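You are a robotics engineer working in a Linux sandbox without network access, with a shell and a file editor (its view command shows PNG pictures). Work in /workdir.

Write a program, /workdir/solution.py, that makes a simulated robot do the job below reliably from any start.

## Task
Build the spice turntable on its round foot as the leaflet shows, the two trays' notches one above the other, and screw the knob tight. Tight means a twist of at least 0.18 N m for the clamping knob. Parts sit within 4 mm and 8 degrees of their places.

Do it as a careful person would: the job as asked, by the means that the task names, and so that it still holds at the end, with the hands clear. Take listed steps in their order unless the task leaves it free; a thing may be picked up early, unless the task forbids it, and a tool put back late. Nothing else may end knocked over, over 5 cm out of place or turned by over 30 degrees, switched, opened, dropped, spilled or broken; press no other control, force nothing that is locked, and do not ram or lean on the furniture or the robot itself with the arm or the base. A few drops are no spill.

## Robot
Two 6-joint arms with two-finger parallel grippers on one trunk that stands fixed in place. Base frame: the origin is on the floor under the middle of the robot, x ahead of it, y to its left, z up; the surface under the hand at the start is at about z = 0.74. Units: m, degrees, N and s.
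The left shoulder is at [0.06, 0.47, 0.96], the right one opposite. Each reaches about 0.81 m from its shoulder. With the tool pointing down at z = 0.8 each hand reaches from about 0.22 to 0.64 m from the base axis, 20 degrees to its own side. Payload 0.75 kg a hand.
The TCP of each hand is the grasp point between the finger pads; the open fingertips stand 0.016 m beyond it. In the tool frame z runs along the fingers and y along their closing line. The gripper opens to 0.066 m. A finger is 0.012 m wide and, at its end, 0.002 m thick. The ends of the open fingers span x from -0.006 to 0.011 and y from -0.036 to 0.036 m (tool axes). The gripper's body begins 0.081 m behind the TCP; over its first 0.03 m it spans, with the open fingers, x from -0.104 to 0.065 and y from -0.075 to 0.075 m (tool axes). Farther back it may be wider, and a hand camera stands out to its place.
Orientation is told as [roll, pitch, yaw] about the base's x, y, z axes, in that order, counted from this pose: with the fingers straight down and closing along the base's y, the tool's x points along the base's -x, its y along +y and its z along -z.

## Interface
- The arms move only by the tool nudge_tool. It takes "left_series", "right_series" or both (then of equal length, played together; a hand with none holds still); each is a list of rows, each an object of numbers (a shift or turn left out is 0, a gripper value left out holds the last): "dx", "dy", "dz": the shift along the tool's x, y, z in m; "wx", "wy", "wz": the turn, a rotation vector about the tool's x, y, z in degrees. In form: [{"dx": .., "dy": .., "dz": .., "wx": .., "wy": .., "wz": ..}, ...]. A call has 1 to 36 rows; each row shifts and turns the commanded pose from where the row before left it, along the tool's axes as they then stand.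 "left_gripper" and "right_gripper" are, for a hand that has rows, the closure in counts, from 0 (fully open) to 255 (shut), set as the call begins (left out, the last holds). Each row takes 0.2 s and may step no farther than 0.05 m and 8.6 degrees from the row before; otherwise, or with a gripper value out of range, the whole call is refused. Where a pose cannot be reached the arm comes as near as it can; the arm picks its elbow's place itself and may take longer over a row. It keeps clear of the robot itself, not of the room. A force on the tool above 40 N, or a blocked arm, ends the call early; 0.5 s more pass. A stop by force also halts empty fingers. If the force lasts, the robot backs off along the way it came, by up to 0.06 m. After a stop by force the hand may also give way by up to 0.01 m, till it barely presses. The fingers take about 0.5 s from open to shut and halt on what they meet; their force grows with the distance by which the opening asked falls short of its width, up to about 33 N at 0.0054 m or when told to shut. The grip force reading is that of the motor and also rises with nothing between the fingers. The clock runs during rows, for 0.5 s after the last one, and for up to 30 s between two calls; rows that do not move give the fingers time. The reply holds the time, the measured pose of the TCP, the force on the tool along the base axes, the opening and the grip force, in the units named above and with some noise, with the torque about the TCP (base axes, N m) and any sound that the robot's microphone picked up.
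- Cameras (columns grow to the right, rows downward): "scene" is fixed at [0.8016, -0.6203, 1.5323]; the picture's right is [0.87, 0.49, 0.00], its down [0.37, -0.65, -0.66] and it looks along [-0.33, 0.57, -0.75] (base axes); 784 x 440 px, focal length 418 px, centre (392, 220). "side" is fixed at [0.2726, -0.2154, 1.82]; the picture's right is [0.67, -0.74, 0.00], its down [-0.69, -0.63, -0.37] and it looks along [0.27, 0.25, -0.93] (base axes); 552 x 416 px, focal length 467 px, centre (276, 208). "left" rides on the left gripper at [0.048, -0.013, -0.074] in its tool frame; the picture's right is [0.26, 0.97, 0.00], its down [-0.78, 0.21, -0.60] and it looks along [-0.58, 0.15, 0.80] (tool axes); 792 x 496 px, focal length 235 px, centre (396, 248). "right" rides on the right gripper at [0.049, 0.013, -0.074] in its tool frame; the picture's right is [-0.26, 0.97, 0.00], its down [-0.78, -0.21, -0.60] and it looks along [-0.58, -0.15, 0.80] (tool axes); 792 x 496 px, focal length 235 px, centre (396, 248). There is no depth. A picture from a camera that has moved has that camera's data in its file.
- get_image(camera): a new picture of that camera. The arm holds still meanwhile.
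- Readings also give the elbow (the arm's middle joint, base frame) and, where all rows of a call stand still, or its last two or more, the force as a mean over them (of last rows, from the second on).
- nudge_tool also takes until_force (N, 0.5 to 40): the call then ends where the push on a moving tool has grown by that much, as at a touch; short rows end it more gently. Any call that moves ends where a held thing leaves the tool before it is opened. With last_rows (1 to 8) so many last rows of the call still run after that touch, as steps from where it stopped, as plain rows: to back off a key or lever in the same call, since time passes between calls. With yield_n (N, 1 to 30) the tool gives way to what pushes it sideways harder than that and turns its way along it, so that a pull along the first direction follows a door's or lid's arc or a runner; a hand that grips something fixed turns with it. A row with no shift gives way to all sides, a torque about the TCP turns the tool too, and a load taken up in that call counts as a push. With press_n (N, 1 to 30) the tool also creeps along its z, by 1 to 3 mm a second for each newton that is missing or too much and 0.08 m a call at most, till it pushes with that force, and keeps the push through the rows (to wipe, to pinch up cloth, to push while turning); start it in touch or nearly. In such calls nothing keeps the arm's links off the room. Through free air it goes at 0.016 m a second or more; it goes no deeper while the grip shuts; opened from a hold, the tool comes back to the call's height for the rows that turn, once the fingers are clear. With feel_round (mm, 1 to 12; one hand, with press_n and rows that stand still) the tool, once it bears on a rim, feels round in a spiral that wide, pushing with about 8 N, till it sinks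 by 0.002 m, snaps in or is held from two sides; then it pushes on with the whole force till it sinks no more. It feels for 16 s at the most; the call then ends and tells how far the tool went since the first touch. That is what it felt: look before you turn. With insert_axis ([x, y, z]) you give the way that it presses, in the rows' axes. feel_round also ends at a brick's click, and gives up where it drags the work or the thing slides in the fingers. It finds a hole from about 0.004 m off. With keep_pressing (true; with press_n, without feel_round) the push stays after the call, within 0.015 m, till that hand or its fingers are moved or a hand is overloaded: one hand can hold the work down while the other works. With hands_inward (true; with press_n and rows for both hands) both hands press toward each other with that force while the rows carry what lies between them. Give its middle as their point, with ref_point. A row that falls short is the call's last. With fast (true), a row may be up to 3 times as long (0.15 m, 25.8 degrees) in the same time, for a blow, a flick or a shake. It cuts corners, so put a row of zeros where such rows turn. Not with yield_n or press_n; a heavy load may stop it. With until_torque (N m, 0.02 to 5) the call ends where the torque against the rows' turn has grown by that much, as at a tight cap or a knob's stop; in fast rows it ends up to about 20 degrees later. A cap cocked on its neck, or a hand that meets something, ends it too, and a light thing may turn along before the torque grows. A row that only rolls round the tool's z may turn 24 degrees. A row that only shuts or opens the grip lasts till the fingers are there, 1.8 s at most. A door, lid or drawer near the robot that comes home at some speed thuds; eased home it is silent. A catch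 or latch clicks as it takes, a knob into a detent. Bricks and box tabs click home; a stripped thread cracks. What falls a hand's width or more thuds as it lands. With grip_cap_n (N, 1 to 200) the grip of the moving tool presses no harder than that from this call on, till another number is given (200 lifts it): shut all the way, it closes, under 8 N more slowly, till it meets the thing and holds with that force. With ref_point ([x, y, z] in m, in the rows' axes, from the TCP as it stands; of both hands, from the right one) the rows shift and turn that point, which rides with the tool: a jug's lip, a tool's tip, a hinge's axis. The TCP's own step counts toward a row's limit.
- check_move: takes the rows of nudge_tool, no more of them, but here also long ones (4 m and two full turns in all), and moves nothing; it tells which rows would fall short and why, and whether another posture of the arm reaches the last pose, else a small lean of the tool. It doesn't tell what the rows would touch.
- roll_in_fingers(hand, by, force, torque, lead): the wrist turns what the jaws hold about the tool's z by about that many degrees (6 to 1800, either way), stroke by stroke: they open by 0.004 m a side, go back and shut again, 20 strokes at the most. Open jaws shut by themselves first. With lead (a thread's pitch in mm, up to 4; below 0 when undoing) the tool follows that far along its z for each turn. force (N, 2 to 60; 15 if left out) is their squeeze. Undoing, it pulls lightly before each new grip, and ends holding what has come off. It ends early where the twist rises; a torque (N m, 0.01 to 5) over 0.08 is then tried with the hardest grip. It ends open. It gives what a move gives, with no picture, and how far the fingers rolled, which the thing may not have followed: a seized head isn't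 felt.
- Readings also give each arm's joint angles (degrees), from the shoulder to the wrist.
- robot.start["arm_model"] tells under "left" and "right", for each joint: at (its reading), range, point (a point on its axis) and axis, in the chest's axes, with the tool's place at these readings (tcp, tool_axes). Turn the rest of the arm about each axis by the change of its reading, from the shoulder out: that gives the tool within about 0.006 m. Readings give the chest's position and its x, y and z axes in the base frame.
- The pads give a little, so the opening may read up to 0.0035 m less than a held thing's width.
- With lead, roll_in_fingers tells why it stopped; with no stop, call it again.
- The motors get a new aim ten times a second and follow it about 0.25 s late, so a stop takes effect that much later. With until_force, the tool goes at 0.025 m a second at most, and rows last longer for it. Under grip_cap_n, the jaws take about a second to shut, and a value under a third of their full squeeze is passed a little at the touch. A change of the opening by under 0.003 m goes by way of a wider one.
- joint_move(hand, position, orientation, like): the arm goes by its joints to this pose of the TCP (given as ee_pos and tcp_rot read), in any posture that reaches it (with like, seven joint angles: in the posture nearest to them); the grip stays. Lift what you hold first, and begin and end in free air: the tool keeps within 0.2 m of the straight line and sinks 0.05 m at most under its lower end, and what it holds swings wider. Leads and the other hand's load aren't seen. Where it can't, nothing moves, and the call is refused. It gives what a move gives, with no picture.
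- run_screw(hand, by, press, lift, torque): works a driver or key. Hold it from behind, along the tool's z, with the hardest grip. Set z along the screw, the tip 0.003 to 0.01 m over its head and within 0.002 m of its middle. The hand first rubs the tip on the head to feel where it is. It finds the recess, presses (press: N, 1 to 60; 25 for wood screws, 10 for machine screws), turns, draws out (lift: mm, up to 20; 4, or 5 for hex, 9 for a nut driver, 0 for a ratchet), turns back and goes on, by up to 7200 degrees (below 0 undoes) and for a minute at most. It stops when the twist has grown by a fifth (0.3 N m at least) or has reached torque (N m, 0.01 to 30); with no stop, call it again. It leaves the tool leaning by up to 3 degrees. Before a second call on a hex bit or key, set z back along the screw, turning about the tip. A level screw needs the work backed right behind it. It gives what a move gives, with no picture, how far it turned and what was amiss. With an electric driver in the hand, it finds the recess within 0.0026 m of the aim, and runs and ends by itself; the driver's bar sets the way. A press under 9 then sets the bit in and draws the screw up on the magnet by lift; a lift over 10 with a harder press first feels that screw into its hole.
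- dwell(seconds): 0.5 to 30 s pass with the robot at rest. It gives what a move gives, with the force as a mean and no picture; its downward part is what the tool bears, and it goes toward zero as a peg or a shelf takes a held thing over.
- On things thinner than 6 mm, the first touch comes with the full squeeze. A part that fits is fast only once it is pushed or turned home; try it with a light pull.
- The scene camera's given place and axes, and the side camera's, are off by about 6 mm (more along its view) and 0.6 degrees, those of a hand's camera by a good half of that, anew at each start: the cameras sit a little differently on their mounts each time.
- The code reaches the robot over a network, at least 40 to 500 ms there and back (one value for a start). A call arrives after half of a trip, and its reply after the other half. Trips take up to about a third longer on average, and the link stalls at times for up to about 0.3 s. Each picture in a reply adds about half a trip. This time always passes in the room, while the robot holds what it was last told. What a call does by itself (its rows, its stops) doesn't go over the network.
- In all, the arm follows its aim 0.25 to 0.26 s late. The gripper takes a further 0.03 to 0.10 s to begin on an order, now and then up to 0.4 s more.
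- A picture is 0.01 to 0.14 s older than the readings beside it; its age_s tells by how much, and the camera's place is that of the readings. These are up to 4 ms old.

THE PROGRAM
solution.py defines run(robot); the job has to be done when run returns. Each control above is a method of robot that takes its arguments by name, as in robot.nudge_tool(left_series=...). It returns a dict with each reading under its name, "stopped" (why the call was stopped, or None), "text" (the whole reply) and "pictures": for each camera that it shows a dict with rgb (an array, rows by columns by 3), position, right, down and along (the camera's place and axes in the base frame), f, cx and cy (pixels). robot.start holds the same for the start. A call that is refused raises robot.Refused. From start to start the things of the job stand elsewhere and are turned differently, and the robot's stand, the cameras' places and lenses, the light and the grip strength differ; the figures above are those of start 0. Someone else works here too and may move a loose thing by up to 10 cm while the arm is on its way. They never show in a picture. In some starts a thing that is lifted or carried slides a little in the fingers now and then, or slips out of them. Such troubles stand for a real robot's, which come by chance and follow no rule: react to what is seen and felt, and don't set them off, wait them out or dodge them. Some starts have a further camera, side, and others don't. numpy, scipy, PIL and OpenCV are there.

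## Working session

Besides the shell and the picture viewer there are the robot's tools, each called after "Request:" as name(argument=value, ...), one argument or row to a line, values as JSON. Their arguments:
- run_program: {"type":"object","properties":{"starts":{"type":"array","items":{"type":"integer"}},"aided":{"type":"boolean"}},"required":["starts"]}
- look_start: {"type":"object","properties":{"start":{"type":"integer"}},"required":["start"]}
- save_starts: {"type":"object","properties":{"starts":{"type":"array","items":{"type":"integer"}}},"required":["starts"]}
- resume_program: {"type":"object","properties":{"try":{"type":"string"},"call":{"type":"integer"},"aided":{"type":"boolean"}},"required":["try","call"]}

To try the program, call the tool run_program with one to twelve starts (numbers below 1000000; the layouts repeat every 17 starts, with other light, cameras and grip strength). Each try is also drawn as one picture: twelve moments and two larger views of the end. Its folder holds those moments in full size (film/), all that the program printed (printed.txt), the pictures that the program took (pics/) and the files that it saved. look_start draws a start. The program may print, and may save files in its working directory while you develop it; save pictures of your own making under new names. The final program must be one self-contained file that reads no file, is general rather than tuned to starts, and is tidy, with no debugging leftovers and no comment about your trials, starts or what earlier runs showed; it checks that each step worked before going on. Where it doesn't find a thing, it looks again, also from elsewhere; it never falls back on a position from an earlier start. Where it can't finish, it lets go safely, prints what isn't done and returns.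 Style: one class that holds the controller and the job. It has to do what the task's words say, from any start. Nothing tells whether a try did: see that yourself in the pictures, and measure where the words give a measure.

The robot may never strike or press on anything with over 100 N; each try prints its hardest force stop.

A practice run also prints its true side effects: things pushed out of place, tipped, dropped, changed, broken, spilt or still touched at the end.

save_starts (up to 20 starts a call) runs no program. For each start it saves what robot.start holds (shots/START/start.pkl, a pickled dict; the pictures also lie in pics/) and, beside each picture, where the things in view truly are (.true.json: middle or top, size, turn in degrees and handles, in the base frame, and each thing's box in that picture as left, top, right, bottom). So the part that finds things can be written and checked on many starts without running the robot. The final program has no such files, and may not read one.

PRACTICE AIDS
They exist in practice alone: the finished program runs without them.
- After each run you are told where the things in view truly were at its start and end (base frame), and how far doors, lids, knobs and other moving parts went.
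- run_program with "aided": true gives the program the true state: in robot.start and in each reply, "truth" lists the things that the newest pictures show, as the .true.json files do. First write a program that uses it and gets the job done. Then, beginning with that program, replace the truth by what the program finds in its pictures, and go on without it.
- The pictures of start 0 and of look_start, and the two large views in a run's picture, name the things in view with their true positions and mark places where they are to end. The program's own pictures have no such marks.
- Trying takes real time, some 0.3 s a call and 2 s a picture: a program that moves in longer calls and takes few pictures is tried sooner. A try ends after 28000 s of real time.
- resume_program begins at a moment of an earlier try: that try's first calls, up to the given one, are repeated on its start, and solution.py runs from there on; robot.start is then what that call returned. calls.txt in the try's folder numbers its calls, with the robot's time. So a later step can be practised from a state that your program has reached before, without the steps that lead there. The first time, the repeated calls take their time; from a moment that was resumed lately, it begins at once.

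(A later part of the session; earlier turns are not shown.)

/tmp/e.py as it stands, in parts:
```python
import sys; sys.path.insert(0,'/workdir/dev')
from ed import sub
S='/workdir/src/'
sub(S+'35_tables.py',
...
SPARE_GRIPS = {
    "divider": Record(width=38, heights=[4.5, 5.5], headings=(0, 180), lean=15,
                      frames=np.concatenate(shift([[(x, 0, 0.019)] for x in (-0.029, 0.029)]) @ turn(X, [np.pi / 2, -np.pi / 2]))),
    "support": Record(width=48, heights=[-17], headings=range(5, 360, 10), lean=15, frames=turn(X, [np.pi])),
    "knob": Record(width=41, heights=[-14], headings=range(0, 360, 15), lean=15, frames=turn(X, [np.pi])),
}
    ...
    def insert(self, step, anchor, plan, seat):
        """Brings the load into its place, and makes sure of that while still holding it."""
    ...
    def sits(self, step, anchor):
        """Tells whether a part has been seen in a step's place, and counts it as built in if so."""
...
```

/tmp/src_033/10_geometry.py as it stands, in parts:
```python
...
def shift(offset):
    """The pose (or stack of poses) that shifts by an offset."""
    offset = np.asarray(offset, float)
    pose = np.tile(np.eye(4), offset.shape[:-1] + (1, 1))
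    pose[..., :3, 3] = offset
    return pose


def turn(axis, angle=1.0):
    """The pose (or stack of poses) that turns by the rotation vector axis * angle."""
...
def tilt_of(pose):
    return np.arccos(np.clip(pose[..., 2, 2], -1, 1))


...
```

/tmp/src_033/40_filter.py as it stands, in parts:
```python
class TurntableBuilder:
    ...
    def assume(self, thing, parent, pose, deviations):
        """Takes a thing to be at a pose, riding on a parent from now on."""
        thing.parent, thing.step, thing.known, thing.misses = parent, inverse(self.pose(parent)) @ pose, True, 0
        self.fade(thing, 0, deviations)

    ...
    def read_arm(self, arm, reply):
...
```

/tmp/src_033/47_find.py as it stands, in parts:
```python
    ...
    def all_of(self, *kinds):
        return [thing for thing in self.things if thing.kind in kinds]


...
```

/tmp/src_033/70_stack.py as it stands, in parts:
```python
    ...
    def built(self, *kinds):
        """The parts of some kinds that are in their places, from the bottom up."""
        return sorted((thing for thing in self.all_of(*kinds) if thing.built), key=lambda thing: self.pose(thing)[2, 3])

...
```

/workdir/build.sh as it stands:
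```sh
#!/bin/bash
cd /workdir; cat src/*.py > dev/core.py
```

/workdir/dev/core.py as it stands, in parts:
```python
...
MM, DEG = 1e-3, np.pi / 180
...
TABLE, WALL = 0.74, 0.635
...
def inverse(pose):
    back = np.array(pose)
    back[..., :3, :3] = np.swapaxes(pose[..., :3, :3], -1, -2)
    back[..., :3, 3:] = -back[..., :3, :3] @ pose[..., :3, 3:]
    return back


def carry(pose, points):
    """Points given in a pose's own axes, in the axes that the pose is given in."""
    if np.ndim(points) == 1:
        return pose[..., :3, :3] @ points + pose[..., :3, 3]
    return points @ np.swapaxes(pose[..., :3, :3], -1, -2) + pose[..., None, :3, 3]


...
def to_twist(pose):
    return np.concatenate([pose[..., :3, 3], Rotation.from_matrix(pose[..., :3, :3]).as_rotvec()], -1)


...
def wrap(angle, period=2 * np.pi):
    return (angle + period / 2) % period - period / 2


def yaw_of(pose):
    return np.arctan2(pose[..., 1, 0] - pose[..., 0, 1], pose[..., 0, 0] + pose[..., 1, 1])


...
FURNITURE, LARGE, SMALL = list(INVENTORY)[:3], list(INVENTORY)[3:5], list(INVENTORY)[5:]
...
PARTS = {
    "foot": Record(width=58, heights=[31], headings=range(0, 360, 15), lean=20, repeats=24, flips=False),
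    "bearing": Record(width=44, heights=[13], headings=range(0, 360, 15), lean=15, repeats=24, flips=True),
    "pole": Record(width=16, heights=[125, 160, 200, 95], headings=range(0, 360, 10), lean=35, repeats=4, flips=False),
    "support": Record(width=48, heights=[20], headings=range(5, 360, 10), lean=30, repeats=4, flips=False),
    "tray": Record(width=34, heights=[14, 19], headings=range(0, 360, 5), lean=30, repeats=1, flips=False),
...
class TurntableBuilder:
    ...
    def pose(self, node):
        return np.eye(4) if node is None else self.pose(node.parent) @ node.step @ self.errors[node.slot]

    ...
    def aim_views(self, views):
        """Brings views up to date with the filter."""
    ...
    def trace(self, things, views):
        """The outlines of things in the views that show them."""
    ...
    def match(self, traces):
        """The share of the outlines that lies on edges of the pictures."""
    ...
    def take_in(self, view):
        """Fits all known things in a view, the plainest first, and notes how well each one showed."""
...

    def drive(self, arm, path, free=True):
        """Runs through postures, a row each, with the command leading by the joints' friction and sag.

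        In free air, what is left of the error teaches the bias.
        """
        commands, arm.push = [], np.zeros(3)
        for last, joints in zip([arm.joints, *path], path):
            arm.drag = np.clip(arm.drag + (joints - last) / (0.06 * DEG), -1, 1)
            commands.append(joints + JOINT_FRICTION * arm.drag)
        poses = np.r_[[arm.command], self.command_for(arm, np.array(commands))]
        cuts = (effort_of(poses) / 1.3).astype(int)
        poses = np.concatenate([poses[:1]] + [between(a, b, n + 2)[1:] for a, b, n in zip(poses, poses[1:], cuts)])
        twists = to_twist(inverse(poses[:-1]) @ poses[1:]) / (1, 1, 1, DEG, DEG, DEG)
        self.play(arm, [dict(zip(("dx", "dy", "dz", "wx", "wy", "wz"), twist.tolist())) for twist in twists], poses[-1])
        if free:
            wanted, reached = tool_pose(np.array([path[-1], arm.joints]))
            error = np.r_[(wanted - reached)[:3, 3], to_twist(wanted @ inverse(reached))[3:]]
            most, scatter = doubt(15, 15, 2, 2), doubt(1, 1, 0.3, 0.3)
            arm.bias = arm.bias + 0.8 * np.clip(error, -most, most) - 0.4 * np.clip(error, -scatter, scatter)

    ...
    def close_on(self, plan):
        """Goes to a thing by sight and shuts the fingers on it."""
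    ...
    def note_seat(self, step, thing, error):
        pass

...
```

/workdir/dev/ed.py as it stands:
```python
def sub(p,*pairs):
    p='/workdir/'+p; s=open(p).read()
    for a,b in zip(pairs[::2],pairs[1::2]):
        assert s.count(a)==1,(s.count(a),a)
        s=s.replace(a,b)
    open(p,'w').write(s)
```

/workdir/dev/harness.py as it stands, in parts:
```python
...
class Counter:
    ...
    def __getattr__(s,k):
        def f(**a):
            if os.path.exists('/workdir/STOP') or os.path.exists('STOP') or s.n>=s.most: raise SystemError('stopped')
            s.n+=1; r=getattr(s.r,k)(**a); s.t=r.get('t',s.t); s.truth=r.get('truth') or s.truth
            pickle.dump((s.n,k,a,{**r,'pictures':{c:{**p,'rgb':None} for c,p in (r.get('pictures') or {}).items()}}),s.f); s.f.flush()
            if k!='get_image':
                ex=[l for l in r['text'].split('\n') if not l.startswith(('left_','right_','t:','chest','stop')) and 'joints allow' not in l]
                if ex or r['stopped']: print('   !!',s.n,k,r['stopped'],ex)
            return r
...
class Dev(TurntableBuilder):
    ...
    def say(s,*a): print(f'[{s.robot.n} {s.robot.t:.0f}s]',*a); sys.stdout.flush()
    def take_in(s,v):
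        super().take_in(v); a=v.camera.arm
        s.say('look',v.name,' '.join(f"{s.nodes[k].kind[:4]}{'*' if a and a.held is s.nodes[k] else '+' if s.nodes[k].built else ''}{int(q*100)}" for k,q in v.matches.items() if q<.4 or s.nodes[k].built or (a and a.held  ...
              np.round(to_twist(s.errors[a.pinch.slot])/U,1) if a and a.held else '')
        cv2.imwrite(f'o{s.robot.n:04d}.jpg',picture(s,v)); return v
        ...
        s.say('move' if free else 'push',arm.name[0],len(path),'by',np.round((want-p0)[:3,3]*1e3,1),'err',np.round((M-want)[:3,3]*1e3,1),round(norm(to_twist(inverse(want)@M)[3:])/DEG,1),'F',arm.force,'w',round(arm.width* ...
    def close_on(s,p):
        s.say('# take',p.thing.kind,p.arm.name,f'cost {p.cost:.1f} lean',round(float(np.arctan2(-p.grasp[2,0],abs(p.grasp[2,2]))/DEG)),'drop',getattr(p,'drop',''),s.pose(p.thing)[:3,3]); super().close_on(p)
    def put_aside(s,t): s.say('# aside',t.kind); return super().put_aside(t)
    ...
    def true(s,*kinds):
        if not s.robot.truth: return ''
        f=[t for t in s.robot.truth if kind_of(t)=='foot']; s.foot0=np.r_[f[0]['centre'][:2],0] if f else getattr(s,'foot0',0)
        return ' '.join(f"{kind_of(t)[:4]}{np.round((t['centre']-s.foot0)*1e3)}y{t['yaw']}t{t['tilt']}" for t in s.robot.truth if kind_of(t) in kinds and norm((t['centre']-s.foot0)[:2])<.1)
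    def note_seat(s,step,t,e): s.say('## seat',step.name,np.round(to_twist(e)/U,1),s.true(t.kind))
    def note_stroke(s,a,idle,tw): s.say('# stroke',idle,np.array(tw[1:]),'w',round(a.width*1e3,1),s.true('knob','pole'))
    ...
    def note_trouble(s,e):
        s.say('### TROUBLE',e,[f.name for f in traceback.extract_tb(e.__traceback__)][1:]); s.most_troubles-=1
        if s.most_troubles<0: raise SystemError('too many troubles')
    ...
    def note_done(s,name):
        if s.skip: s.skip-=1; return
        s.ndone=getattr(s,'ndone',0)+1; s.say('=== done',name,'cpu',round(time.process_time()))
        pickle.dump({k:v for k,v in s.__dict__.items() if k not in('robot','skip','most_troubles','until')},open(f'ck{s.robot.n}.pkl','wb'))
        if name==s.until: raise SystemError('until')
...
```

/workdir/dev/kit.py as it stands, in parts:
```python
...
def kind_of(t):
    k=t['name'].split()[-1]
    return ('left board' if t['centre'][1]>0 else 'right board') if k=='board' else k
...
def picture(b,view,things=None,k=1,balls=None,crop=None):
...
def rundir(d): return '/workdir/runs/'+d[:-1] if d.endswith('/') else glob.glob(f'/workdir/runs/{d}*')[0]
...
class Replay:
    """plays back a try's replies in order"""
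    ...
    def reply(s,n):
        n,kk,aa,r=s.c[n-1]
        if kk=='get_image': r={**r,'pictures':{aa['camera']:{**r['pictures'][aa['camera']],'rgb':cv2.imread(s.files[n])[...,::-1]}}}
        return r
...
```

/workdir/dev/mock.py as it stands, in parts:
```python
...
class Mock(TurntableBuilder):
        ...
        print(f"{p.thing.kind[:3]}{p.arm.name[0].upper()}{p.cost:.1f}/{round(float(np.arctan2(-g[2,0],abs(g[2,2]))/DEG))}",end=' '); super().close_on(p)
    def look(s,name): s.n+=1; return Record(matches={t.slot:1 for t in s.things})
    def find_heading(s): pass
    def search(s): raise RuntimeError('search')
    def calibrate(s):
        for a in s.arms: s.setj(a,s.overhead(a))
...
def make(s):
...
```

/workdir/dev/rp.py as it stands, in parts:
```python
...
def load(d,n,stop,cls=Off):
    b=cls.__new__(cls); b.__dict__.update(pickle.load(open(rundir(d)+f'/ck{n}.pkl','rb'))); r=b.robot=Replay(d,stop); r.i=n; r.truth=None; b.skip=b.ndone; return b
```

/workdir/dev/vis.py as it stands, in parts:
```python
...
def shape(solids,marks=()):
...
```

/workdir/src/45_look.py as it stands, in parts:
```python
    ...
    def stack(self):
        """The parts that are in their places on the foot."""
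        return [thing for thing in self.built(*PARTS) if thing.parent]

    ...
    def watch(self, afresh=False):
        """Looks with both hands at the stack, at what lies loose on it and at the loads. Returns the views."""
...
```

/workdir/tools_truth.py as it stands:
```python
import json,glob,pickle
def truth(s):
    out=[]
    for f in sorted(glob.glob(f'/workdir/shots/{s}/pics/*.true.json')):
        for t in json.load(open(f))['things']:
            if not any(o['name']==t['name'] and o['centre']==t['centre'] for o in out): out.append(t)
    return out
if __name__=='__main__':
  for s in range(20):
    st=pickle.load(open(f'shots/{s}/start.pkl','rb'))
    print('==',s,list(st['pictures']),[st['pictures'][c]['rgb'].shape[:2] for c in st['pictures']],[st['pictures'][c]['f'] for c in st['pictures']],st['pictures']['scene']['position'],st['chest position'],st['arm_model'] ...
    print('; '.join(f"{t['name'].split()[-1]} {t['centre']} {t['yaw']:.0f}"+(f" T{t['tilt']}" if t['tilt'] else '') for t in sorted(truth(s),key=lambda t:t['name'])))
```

```bash
cd /workdir && sed -i "s#^S='/workdir/src/'#S='src/'#; s#open(S+#open('/workdir/'+S+#g" /tmp/e.py && python3 /tmp/e.py && ./build.sh && grep -n "see_load\|look_with_both\|take_in\|self.holds\|note_" dev/core.py
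cat > /tmp/e2.py <<'E'
import sys; sys.path.insert(0,'/workdir/dev')
from ed import sub
h=open('/workdir/dev/harness.py').read()
sub('dev/harness.py',
'    def take_in(s,v):'+h.split('    def take_in(s,v):')[1].split('    def drive(')[0],
'''    watching=False
    def draw(s,v): cv2.imwrite(f'o{v.n:04d}.jpg',picture(s,v))
    def look(s,name):
        s.qs=[]; v=super().look(name); v.n=s.robot.n; s.say('look',name,len(s.qs),' '.join(f'{k[:4]}{int(q*100)}' for k,q in s.qs if q<.45)); s.qs=None
        s.pending=getattr(s,'pending',[])+[v]; return v
    def flush(s):
        for v in getattr(s,'pending',[]): s.aim_views([v]); s.draw(v)
        s.pending=[]
    def call(s,c,**a): s.flush(); return super().call(c,**a)
    def follow(s,things,views,node,slacks):
        p0=s.pose(node); q=super().follow(things,views,node,slacks)
        if getattr(s,'qs',None) is not None: s.qs.append((things[0].kind,q))
        else: s.say('  fit','stack' if len(things)>1 else things[0].kind,int(q*100),[int(100*s.match(s.trace(things,[v]))) for v in views] if len(things)==1 else '',np.round(to_twist(s.errors[node.slot] if node not in s.things else inverse(p0)@s.pose(node))/U,1))
        return q
    def find_heading(s,p,views):
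        y=yaw_of(s.pose(p)); super().find_heading(p,views); s.say('  heading',round(wrap(yaw_of(s.pose(p))-y)/DEG,1),int(100*s.match(s.trace(s.stack(),views))))
    def line_up(s,arm,anchor,place,within):
        super().line_up(arm,anchor,place,within); T=s.robot.truth
        if T:
            def off(th):
                c=carry(s.pose(th),th.shape.middle); ts=[t for t in T if kind_of(t)==th.kind]
                if not ts: return np.full(4,np.nan)
                t=min(ts,key=lambda t:norm(c-t['centre'])); return np.r_[(c-t['centre'])*1e3,wrap(yaw_of(s.pose(th))/DEG-t['yaw'],90)]
            s.say('# lined',arm.held.kind,'vision error',np.round(off(arm.held)-off(anchor),1))
''',
"    def close_on(s,p):","    def close_on(s,p,spare=False):","super().close_on(p)","super().close_on(p,spare)","f'cost {p.cost:.1f} lean'","f'cost {getattr(p,\"cost\",-1):.1f} lean'",
"    def note_seat(s,step,t,e): s.say('## seat',step.name,np.round(to_twist(e)/U,1),s.true(t.kind))",
'''    def sits(s,step,anchor):
        r=super().sits(step,anchor)
        if r: s.say('## seat',step.name,s.true(step.kind))
        return r
    def hand_over(s,t): s.say('# hand over',t.kind); return super().hand_over(t)''',
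"        s.say('### TROUBLE'","        s.flush(); s.say('### TROUBLE'",
"        s.ndone=getattr","        s.flush(); s.ndone=getattr")
sub('dev/mock.py',
"    def close_on(s,p):\n        s.target=PARTS[p.thing.kind]","    def close_on(s,p,spare=False):\n        s.target=(SPARE_GRIPS if spare else PARTS)[p.thing.kind]",
"{p.cost:.1f}","{getattr(p,'cost',-1):.1f}","super().close_on(p)","super().close_on(p,spare)",
'''    def look(s,name): s.n+=1; return Record(matches={t.slot:1 for t in s.things})
    def find_heading(s): pass
''','''    def watch(s,afresh=False): s.n+=2
    def sees(s,a,t): s.n+=1; return True
    def shows(s,t,v): return True
    def hand_over(s,t): print('HAND:',end=''); return super().hand_over(t)
''')
E
python3 /tmp/e2.py; export OMP_NUM_THREADS=1; cd dev; timeout 500 python3 mock.py 0 4 & timeout 500 python3 mock.py 5 11; wait
```

```text
1165:        self.note_offers(offers, fallen)
1172:    def note_offers(self, offers, fallen):
2019:        self.note_stroke(arm, idle, twists)
2023:    def note_stroke(self, arm, idle, twists):
2055:            self.note_lean(lean)
2068:    def note_lean(self, lean):
2132:                self.note_trouble(trouble)
2135:    def note_trouble(self, trouble):
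2152:            self.note_done(work.pop(0)[0])
2159:    def note_done(self, name):
== 0 == 5 (0.03, ['support']) ASIDE:supR0.7/30 (0.03, []) fooL1.3/25 beaL1.5/10 (0.03, ['pole', 'bearing']) ASIDE:polL0.4/35 (0.03, ['bearing']) ASIDE:beaL0.9/15 (0.03, []) fooL5.2/45 beaL1.5/10 polL0.2/35 polR0.2/35 supR1.5/50 supL1.5/50 traL2.1/30 divL0.9/25 divR0.6/25 traL2.0/40 divR0.6/30 tubL0.3/30 supL0.5/30 divR0.7/30 tubL0.3/30 supR0.3/30 SPIN80:supL0.2/20 traR0.8/30 divR0.4/20 traR1.1/25 divL0.6/15 divL0.7/15 divL0.7/15 colL1.0/20 colR1.1/20 SPIN120:colL0.4/20 knoR1.0/10 SPIN160:colL0.5/20 brace ('right', np.float64(1.0)) | calls 455 32 s
== 4 (-0.03, ['support', 'bearing']) ASIDE:supL0.6/30 (-0.03, ['bearing']) ASIDE:beaR1.3/20 (-0.03, []) fooL1.7/30 knoL0.6/-10 brace ('right', np.float64(0.8)) beaR1.5/10 | calls 424 35 s
== 11 polR0.3/40 supL1.5/50 traL2.2/40 (0.03, ['bearing']) ASIDE:beaL0.8/15 (0.03, []) fooL3.6/30 divR0.6/25 beaL1.5/10 divR0.6/25 polL1.1/50 tubL0.3/30 supR1.5/50 supL0.3/30 traL2.3/30 traR0.8/30 divL1.9/35 divL1.0/25 divL0.8/25 colR1.1/20 divL1.0/25 knoR0.5/5 brace ('left', np.float64(1.7)) | calls 430 13 s
tubL1.7/-50 supL0.2/30 SPIN-40:polL0.6/20 traR1.2/35 divR0.6/25 divR0.7/25 colR1.0/25 knoR1.0/-10 brace ('right', np.float64(0.7)) | calls 416 29 s
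```

```bash
cd /workdir/dev && export OMP_NUM_THREADS=1 && cat > /tmp/a.py <<'E'
import sys; sys.path.insert(0,'/workdir/dev')
from kit import *
import harness
class Off(harness.Dev):
    def say(s,*a):
        if 'fit' in a[0] or 'head' in a[0]: print(*a)
for d in ('033_start21','033_start34'):
  R=Replay(d); cks=sorted(int(f.split('ck')[-1][:-4]) for f in glob.glob(rundir(d)+'/ck*.pkl'))
  for ck,nx in list(zip(cks,cks[1:]))[3:14:2]:
    b=Off.__new__(Off); b.__dict__.update(pickle.load(open(rundir(d)+f'/ck{ck}.pkl','rb')))
    n=ck+1
    while not (R.c[n-1][1]==R.c[n][1]=='get_image' and R.c[n][2]!=R.c[n-1][2] and 'scene' not in R.c[n-1][2].values()):
        if R.c[n-1][1]!='get_image':
            for a in b.arms: b.read_arm(a,R.c[n-1][3])
        n+=1
    pics={R.c[k-1][2]['camera']:R.reply(k) for k in (n,n+1)}
    b.robot=Record(get_image=lambda camera:pics[camera],n=n); t=time.time(); print('==',d,n,len(b.stack())); b.watch(afresh=True)
    p,=b.built('pole'); f,=b.built('foot'); T={kind_of(t):t for k in (n,n+1) for t in R.c[k-1][3]['truth']}
    print('  yaw err',round(wrap(yaw_of(b.pose(p))/DEG-T['pole']['yaw'],90),1),'tilt',round(tilt_of(b.pose(p))/DEG,1),T['pole']['tilt'],round(time.time()-t,1),'s')
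E
python3 /tmp/a.py 2>&1 | sed 's/  */ /g' &
cat > mock2.py <<'E'
from mock import *
for kind,R,z,xy in (('divider',turn(X,np.pi/2),.0025,(.4,.2)),('divider',turn(Z,1.2)@turn(X,-np.pi/2),.0025,(.42,-.2)),('knob',turn(X,np.pi),.024,(.4,.2)),('support',turn(X,np.pi),.026,(.4,-.2))):
    b=make(8); b.calibrate(); t=b.all_of(kind)[0]
    for o in b.all_of(*SMALL,'foot'): o.known=False
    b.assume(t,None,shift((*xy,TABLE+z))@R,np.zeros(6)); t0=time.time()
    try: r=b.hand_over(t); print(r,b.pose(t)[:3,3],[np.round(a.joints/DEG) for a in b.arms if a.held],round(time.time()-t0,1),'s')
    except RuntimeError as e: print('ERR',e)
E
python3 mock2.py > /tmp/m2.txt 2>&1; wait; cat /tmp/m2.txt
```

```text
== 033_start21 199 2
 fit stack 82 [-0.1 0. -0.1 0. 0.2 0.5]
 heading 0.0 80
 yaw err 0.4 tilt 0.1 0 1.3 s
== 033_start21 262 4
 fit stack 73 [ 0.1 0. -0.1 -0.2 -0.1 -0.7]
 heading -0.2 73
 yaw err -1.5 tilt 0.1 0 3.3 s
== 033_start21 337 6
 fit stack 72 [-0.5 -0.1 0. 0. -0.3 0.7]
 heading -0.1 72
 yaw err 0.1 tilt 0.2 0 4.5 s
== 033_start21 396 8
 fit stack 35 [ 0. -0. 0. 0. 0. 0.]
 heading -0.0 33
 yaw err -0.3 tilt 0.3 0 8.5 s
== 033_start21 465 10
 fit stack 72 [ 0.1 -0.2 0.1 -0.3 -0.1 -1.1]
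 heading -0.2 71
 yaw err -1.4 tilt 0.2 0 7.3 s
== 033_start21 589 12
 fit stack 69 [0.1 0.1 0. 0.1 0. 0.4]
 heading -0.2 69
 yaw err -0.7 tilt 0.3 0 10.9 s
== 033_start34 188 2
 fit stack 79 [-0. -0.1 0. 0. -0.1 -0.3]
 heading 0.0 79
 yaw err 0.1 tilt 0.5 0 0.9 s
== 033_start34 249 4
 fit stack 71 [ 0.2 0.1 0. 0.3 -0. -1.3]
 heading -0.2 72
 yaw err -0.6 tilt 0.2 0 3.8 s
== 033_start34 333 6
 fit stack 72 [-0.4 0.2 0.1 0.1 0.4 -0.4]
 heading 0.0 71
 yaw err -0.0 tilt 0.1 0 4.0 s
== 033_start34 390 8
 fit stack 73 [-0. 0.1 -0. -0.3 -0.3 -0.2]
 heading -0.1 73
 yaw err 0.1 tilt 0.2 0 6.3 s
== 033_start34 459 10
 fit stack 71 [ 0.1 -0.1 -0. 0.1 -0. -0.2]
 heading -0.0 71
 yaw err -0.1 tilt 0.5 0 8.1 s
== 033_start34 525 12
 fit stack 66 [-1. 2. -0.4 -0.2 -0.1 0.3]
 heading -0.3 65
 yaw err -0.3 tilt 0.6 0 9.9 s
HAND:divL-1.0/10 divR-1.0/30 True [0.37 0.04 0.94] [array([  50.,   34.,  -27.,   31.,   66., -102.])] 1.7 s
HAND:divR-1.0/10 divL-1.0/25 True [ 0.42 -0.06  0.88] [array([-69.,  38.,  -1.,  95.,  36.,   2.])] 1.6 s
HAND:knoL-1.0/-10 knoR-1.0/0 True [0.35 0.04 0.97] [array([ 42.,  33.,  12., 117.,  64., -22.])] 2.2 s
HAND:supR-1.0/-10 supL-1.0/30 True [0.38 0.02 0.9 ] [array([ -37.,   27.,   21., -101.,   47.,  -67.])] 2.5 s
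```

Request:
run_program(
  starts=[35,36,41,43,46,50],
  aided=true,
)

```text
start 35: the program ran to its end; ended at 1101 s after 673 calls; force stops 0; side effects: none; picture: runs/034_start35/film.png
truly, at the start (base frame, m): turntable foot middle [0.552, 0.083, 0.763], turned 155.0 degrees; ball bearing middle [0.339, 0.049, 0.748], turned 129.0 degrees; turntable pole middle [0.602, -0.083, 0.867], turned -58.0 degrees; tray support middle [0.358, 0.137, 0.753], turned -141.0 degrees; tray divider middle [0.426, 0.412, 0.771], turned 1.0 degrees; tray divider middle [0.425, 0.467, 0.771], turned 1.0 degrees; turntable tray middle [0.592, 0.391, 0.765], turned -89.0 degrees; spacer tube middle [0.428, 0.248, 0.782], turned 100.0 degrees; tray support middle [0.67, -0.157, 0.765], turned -72.0 degrees; tray divider middle [0.43, -0.285, 0.771], turned 0.0 degrees; tray divider middle [0.43, -0.34, 0.771], turned 0.0 degrees; turntable tray middle [0.673, -0.352, 0.765], turned -15.0 degrees; top collar middle [0.42, -0.008, 0.748], turned -18.0 degrees; clamping knob middle [0.511, -0.062, 0.757], turned -130.0 degrees; parts board middle [0.543, 0.355, 0.754], turned -89.0 degrees; parts board middle [0.545, -0.225, 0.764], turned -90.0 degrees
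truly, at the end (base frame, m): turntable foot middle [0.306, -0.029, 0.763], turned 156.0 degrees; turntable pole middle [0.306, -0.029, 0.877], turned 60.0 degrees; tray divider middle [0.253, 0.002, 0.851], turned -31.0 degrees; tray divider middle [0.253, -0.002, 0.961], turned -27.0 degrees; turntable tray middle [0.306, -0.029, 0.951], turned 63.0 degrees; spacer tube middle [0.305, -0.029, 0.882], turned 150.0 degrees; tray divider middle [0.275, -0.082, 0.851], turned 60.0 degrees; tray divider middle [0.449, -0.31, 0.761], turned -3.0 degrees; turntable tray middle [0.306, -0.029, 0.841], turned 60.0 degrees; top collar middle [0.281, -0.259, 0.748], turned 60.0 degrees; clamping knob middle [0.51, -0.062, 0.757], turned -132.0 degrees; parts board middle [0.543, 0.355, 0.754], turned -89.0 degrees; parts board middle [0.545, -0.225, 0.764], turned -90.0 degrees

start 36: the program ran to its end; ended at 557 s after 252 calls; force stops 0; side effects: none; picture: runs/034_start36/film.png
truly, at the start (base frame, m): turntable foot middle [0.607, -0.018, 0.763], turned 167.0 degrees; ball bearing middle [0.554, 0.125, 0.754], turned -115.0 degrees; turntable pole middle [0.759, 0.095, 0.855], turned 110.0 degrees; tray support middle [0.44, 0.315, 0.753], turned -106.0 degrees; tray divider middle [0.53, 0.355, 0.771], turned 0.0 degrees; tray divider middle [0.53, 0.41, 0.771], turned 0.0 degrees; turntable tray middle [0.767, 0.399, 0.765], turned -101.0 degrees; spacer tube middle [0.433, 0.24, 0.77], turned 102.0 degrees; tray support middle [0.429, -0.361, 0.753], turned -171.0 degrees; tray divider middle [0.53, -0.335, 0.771], turned 0.0 degrees; tray divider middle [0.53, -0.39, 0.771], turned 0.0 degrees; turntable tray middle [0.695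, -0.31, 0.765], turned -180.0 degrees; top collar middle [0.42, -0.054, 0.748], turned -91.0 degrees; clamping knob middle [0.551, -0.463, 0.752], turned 161.0 degrees; parts board middle [0.645, 0.295, 0.754], turned -90.0 degrees
truly, at the end (base frame, m): turntable foot middle [0.305, -0.029, 0.763], turned 115.0 degrees; ball bearing middle [0.304, -0.029, 0.788], turned -127.0 degrees; turntable pole middle [0.759, 0.095, 0.855], turned 110.0 degrees; tray support middle [0.44, 0.315, 0.753], turned -106.0 degrees; tray divider middle [0.53, 0.355, 0.771], turned 0.0 degrees; tray divider middle [0.53, 0.41, 0.771], turned 0.0 degrees; turntable tray middle [0.767, 0.399, 0.765], turned -101.0 degrees; spacer tube middle [0.433, 0.24, 0.77], turned 102.0 degrees; tray support middle [0.429, -0.361, 0.753], turned -171.0 degrees; tray divider middle [0.53, -0.335, 0.771], turned 0.0 degrees; tray divider middle [0.53, -0.39, 0.771], turned 0.0 degrees; turntable tray middle [0.695, -0.31, 0.765], turned -180.0 degrees; top collar middle [0.312, -0.261, 0.748], turned -59.0 degrees; clamping knob middle [0.551, -0.463, 0.752], turned 161.0 degrees; leaflet middle [0.924, 0.01, 0.873], turned -90.0 degrees; parts board middle [0.645, 0.295, 0.754], turned -90.0 degrees

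start 41: the program ran to its end; ended at 1009 s after 687 calls; force stops 0; side effects: none; picture: runs/034_start41/film.png
truly, at the start (base frame, m): turntable foot middle [0.661, 0.06, 0.763], turned 43.0 degrees; ball bearing middle [0.603, 0.217, 0.76], turned -121.0 degrees; turntable pole middle [0.488, -0.133, 0.867], turned -163.0 degrees; tray support middle [0.383, 0.202, 0.753], turned -51.0 degrees; tray divider middle [0.48, 0.405, 0.771], turned 0.0 degrees; tray divider middle [0.48, 0.46, 0.771], turned 0.0 degrees; turntable tray middle [0.645, 0.38, 0.765], turned -90.0 degrees; spacer tube middle [0.677, 0.213, 0.782], turned -160.0 degrees; tray support middle [0.402, -0.173, 0.753], turned 173.0 degrees; tray divider middle [0.48, -0.285, 0.771], turned 0.0 degrees; tray divider middle [0.48, -0.34, 0.771], turned 0.0 degrees; turntable tray middle [0.668, -0.371, 0.766], turned 74.0 degrees; top collar middle [0.419, -0.054, 0.748], turned -10.0 degrees; clamping knob middle [0.435, 0.006, 0.752], turned 71.0 degrees; parts board middle [0.595, -0.225, 0.764], turned -90.0 degrees; parts board middle [0.595, 0.345, 0.754], turned -90.0 degrees
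truly, at the end (base frame, m): turntable foot middle [0.305, 0.055, 0.763], turned 42.0 degrees; turntable pole middle [0.305, 0.055, 0.877], turned -57.0 degrees; tray divider middle [0.339, 0.008, 0.961], turned -54.0 degrees; tray divider middle [0.352, 0.09, 0.961], turned 36.0 degrees; turntable tray middle [0.305, 0.055, 0.951], turned -144.0 degrees; spacer tube middle [0.305, 0.055, 0.882], turned -149.0 degrees; tray support middle [0.304, 0.055, 0.925], turned 35.0 degrees; tray divider middle [0.335, 0.002, 0.851], turned 120.0 degrees; tray divider middle [0.358, 0.085, 0.851], turned -150.0 degrees; turntable tray middle [0.305, 0.055, 0.841], turned -150.0 degrees; top collar middle [0.304, 0.055, 0.97], turned 35.0 degrees; clamping knob middle [0.305, 0.055, 0.99], turned -72.0 degrees; parts board middle [0.595, 0.345, 0.754], turned -90.0 degrees; parts board middle [0.595, -0.226, 0.764], turned -90.0 degrees

start 43: the program ran to its end; ended at 1157 s after 720 calls; force stops 0; side effects: none; picture: runs/034_start43/film.png
truly, at the start (base frame, m): turntable foot middle [0.608, 0.041, 0.763], turned -131.0 degrees; ball bearing middle [0.403, 0.062, 0.748], turned 75.0 degrees; turntable pole middle [0.641, -0.1, 0.867], turned -29.0 degrees; tray support middle [0.383, 0.24, 0.753], turned -102.0 degrees; tray divider middle [0.471, 0.399, 0.771], turned 0.0 degrees; tray divider middle [0.472, 0.454, 0.771], turned 0.0 degrees; turntable tray middle [0.703, 0.469, 0.765], turned 76.0 degrees; spacer tube middle [0.461, 0.194, 0.782], turned -104.0 degrees; tray support middle [0.404, -0.194, 0.76], turned -129.0 degrees; tray divider middle [0.48, -0.285, 0.771], turned 0.0 degrees; tray divider middle [0.48,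 -0.34, 0.771], turned 0.0 degrees; turntable tray middle [0.678, -0.296, 0.765], turned 162.0 degrees; top collar middle [0.488, -0.397, 0.748], turned -71.0 degrees; clamping knob middle [0.5, -0.108, 0.764], turned -126.0 degrees; parts board middle [0.586, 0.338, 0.754], turned -90.0 degrees; parts board middle [0.595, -0.225, 0.764], turned -90.0 degrees
truly, at the end (base frame, m): turntable foot middle [0.304, -0.034, 0.763], turned -131.0 degrees; ball bearing middle [0.303, -0.034, 0.788], turned 92.0 degrees; turntable pole middle [0.303, -0.034, 0.877], turned 49.0 degrees; tray support middle [0.303, -0.034, 0.925], turned 142.0 degrees; tray divider middle [0.258, 0.006, 0.851], turned -42.0 degrees; tray divider middle [0.268, -0.08, 0.961], turned -128.0 degrees; turntable tray middle [0.303, -0.035, 0.841], turned 48.0 degrees; spacer tube middle [0.303, -0.034, 0.882], turned -42.0 degrees; tray support middle [0.304, -0.034, 0.815], turned 48.0 degrees; tray divider middle [0.263, -0.079, 0.851], turned 48.0 degrees; tray divider middle [0.256, 0.002, 0.961], turned 142.0 degrees; turntable tray middle [0.303, -0.034, 0.951], turned 52.0 degrees; top collar middle [0.303, -0.034, 0.97], turned -129.0 degrees; clamping knob middle [0.303, -0.034, 0.99], turned -132.0 degrees; parts board middle [0.586, 0.338, 0.754], turned -90.0 degrees; parts board middle [0.595, -0.225, 0.764], turned -90.0 degrees

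start 46: the program ran to its end; ended at 164 s after 83 calls; force stops 0; side effects: none; picture: runs/034_start46/film.png
truly, at the start (base frame, m): turntable foot middle [0.62, 0.079, 0.763], turned -47.0 degrees; ball bearing middle [0.434, 0.025, 0.748], turned 91.0 degrees; turntable pole middle [0.477, -0.048, 0.855], turned -115.0 degrees; tray support middle [0.372, 0.23, 0.753], turned -115.0 degrees; tray divider middle [0.477, 0.408, 0.771], turned 0.0 degrees; tray divider middle [0.477, 0.463, 0.771], turned 0.0 degrees; turntable tray middle [0.642, 0.384, 0.765], turned -90.0 degrees; spacer tube middle [0.793, 0.309, 0.77], turned -57.0 degrees; tray support middle [0.375, -0.247, 0.753], turned 172.0 degrees; tray divider middle [0.48, -0.285, 0.771], turned 0.0 degrees; tray divider middle [0.48, -0.34, 0.771], turned 0.0 degrees; turntable tray middle [0.645, -0.26, 0.765], turned 180.0 degrees; top collar middle [0.403, -0.347, 0.748], turned 114.0 degrees; clamping knob middle [0.662, -0.061, 0.754], turned -178.0 degrees
truly, at the end (base frame, m): turntable foot middle [0.424, 0.031, 0.763], turned -24.0 degrees; ball bearing middle [0.313, 0.343, 0.748], turned -9.0 degrees; turntable pole middle [0.477, -0.048, 0.855], turned -115.0 degrees; tray support middle [0.372, 0.23, 0.753], turned -115.0 degrees; tray divider middle [0.477, 0.408, 0.771], turned 0.0 degrees; tray divider middle [0.477, 0.463, 0.771], turned 0.0 degrees; turntable tray middle [0.642, 0.384, 0.765], turned -90.0 degrees; spacer tube middle [0.793, 0.309, 0.77], turned -57.0 degrees; tray support middle [0.375, -0.247, 0.753], turned 172.0 degrees; tray divider middle [0.48, -0.285, 0.771], turned 0.0 degrees; tray divider middle [0.48, -0.34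, 0.771], turned 0.0 degrees; turntable tray middle [0.645, -0.26, 0.765], turned 180.0 degrees; top collar middle [0.403, -0.347, 0.748], turned 114.0 degrees; clamping knob middle [0.662, -0.061, 0.754], turned -178.0 degrees; parts board middle [0.595, -0.225, 0.764], turned -90.0 degrees

start 50: the program ran to its end; ended at 252 s after 146 calls; force stops 0; side effects: none; picture: runs/034_start50/film.png
truly, at the start (base frame, m): turntable foot middle [0.489, 0.044, 0.763], turned -102.0 degrees; ball bearing middle [0.539, 0.181, 0.755], turned 132.0 degrees; turntable pole middle [0.508, -0.52, 0.751], turned -16.0 degrees; tray support middle [0.322, 0.327, 0.753], turned -114.0 degrees; tray divider middle [0.43, 0.405, 0.771], turned 0.0 degrees; tray divider middle [0.43, 0.46, 0.771], turned 0.0 degrees; turntable tray middle [0.595, 0.38, 0.765], turned -90.0 degrees; spacer tube middle [0.672, 0.096, 0.77], turned 81.0 degrees; tray support middle [0.412, -0.089, 0.765], turned 96.0 degrees; tray divider middle [0.43, -0.285, 0.771], turned 0.0 degrees; tray divider middle [0.43, -0.34, 0.771], turned 0.0 degrees; turntable tray middle [0.673, -0.276, 0.765], turned -180.0 degrees; top collar middle [0.346, -0.206, 0.748], turned -171.0 degrees; clamping knob middle [0.354, 0.147, 0.752], turned -12.0 degrees; parts board middle [0.545, -0.225, 0.764], turned -90.0 degrees; parts board middle [0.545, 0.345, 0.754], turned -90.0 degrees
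truly, at the end (base frame, m): turntable foot middle [0.307, 0.028, 0.763], turned -89.0 degrees; ball bearing middle [0.308, 0.028, 0.788], turned 73.0 degrees; turntable pole middle [0.508, -0.52, 0.751], turned -16.0 degrees; tray support middle [0.322, 0.327, 0.753], turned -114.0 degrees; tray divider middle [0.43, 0.405, 0.771], turned 0.0 degrees; tray divider middle [0.43, 0.46, 0.771], turned 0.0 degrees; turntable tray middle [0.595, 0.38, 0.765], turned -90.0 degrees; spacer tube middle [0.672, 0.096, 0.77], turned 81.0 degrees; tray support middle [0.412, -0.089, 0.765], turned 96.0 degrees; tray divider middle [0.43, -0.285, 0.771], turned 0.0 degrees; tray divider middle [0.43, -0.34, 0.771], turned 0.0 degrees; turntable tray middle [0.673, -0.276, 0.765], turned -180.0 degrees; top collar middle [0.346, -0.206, 0.748], turned -171.0 degrees; clamping knob middle [0.276, 0.227, 0.752], turned -87.0 degrees; parts board middle [0.545, 0.345, 0.754], turned -90.0 degrees; parts board middle [0.545, -0.225, 0.764], turned -90.0 degrees
```

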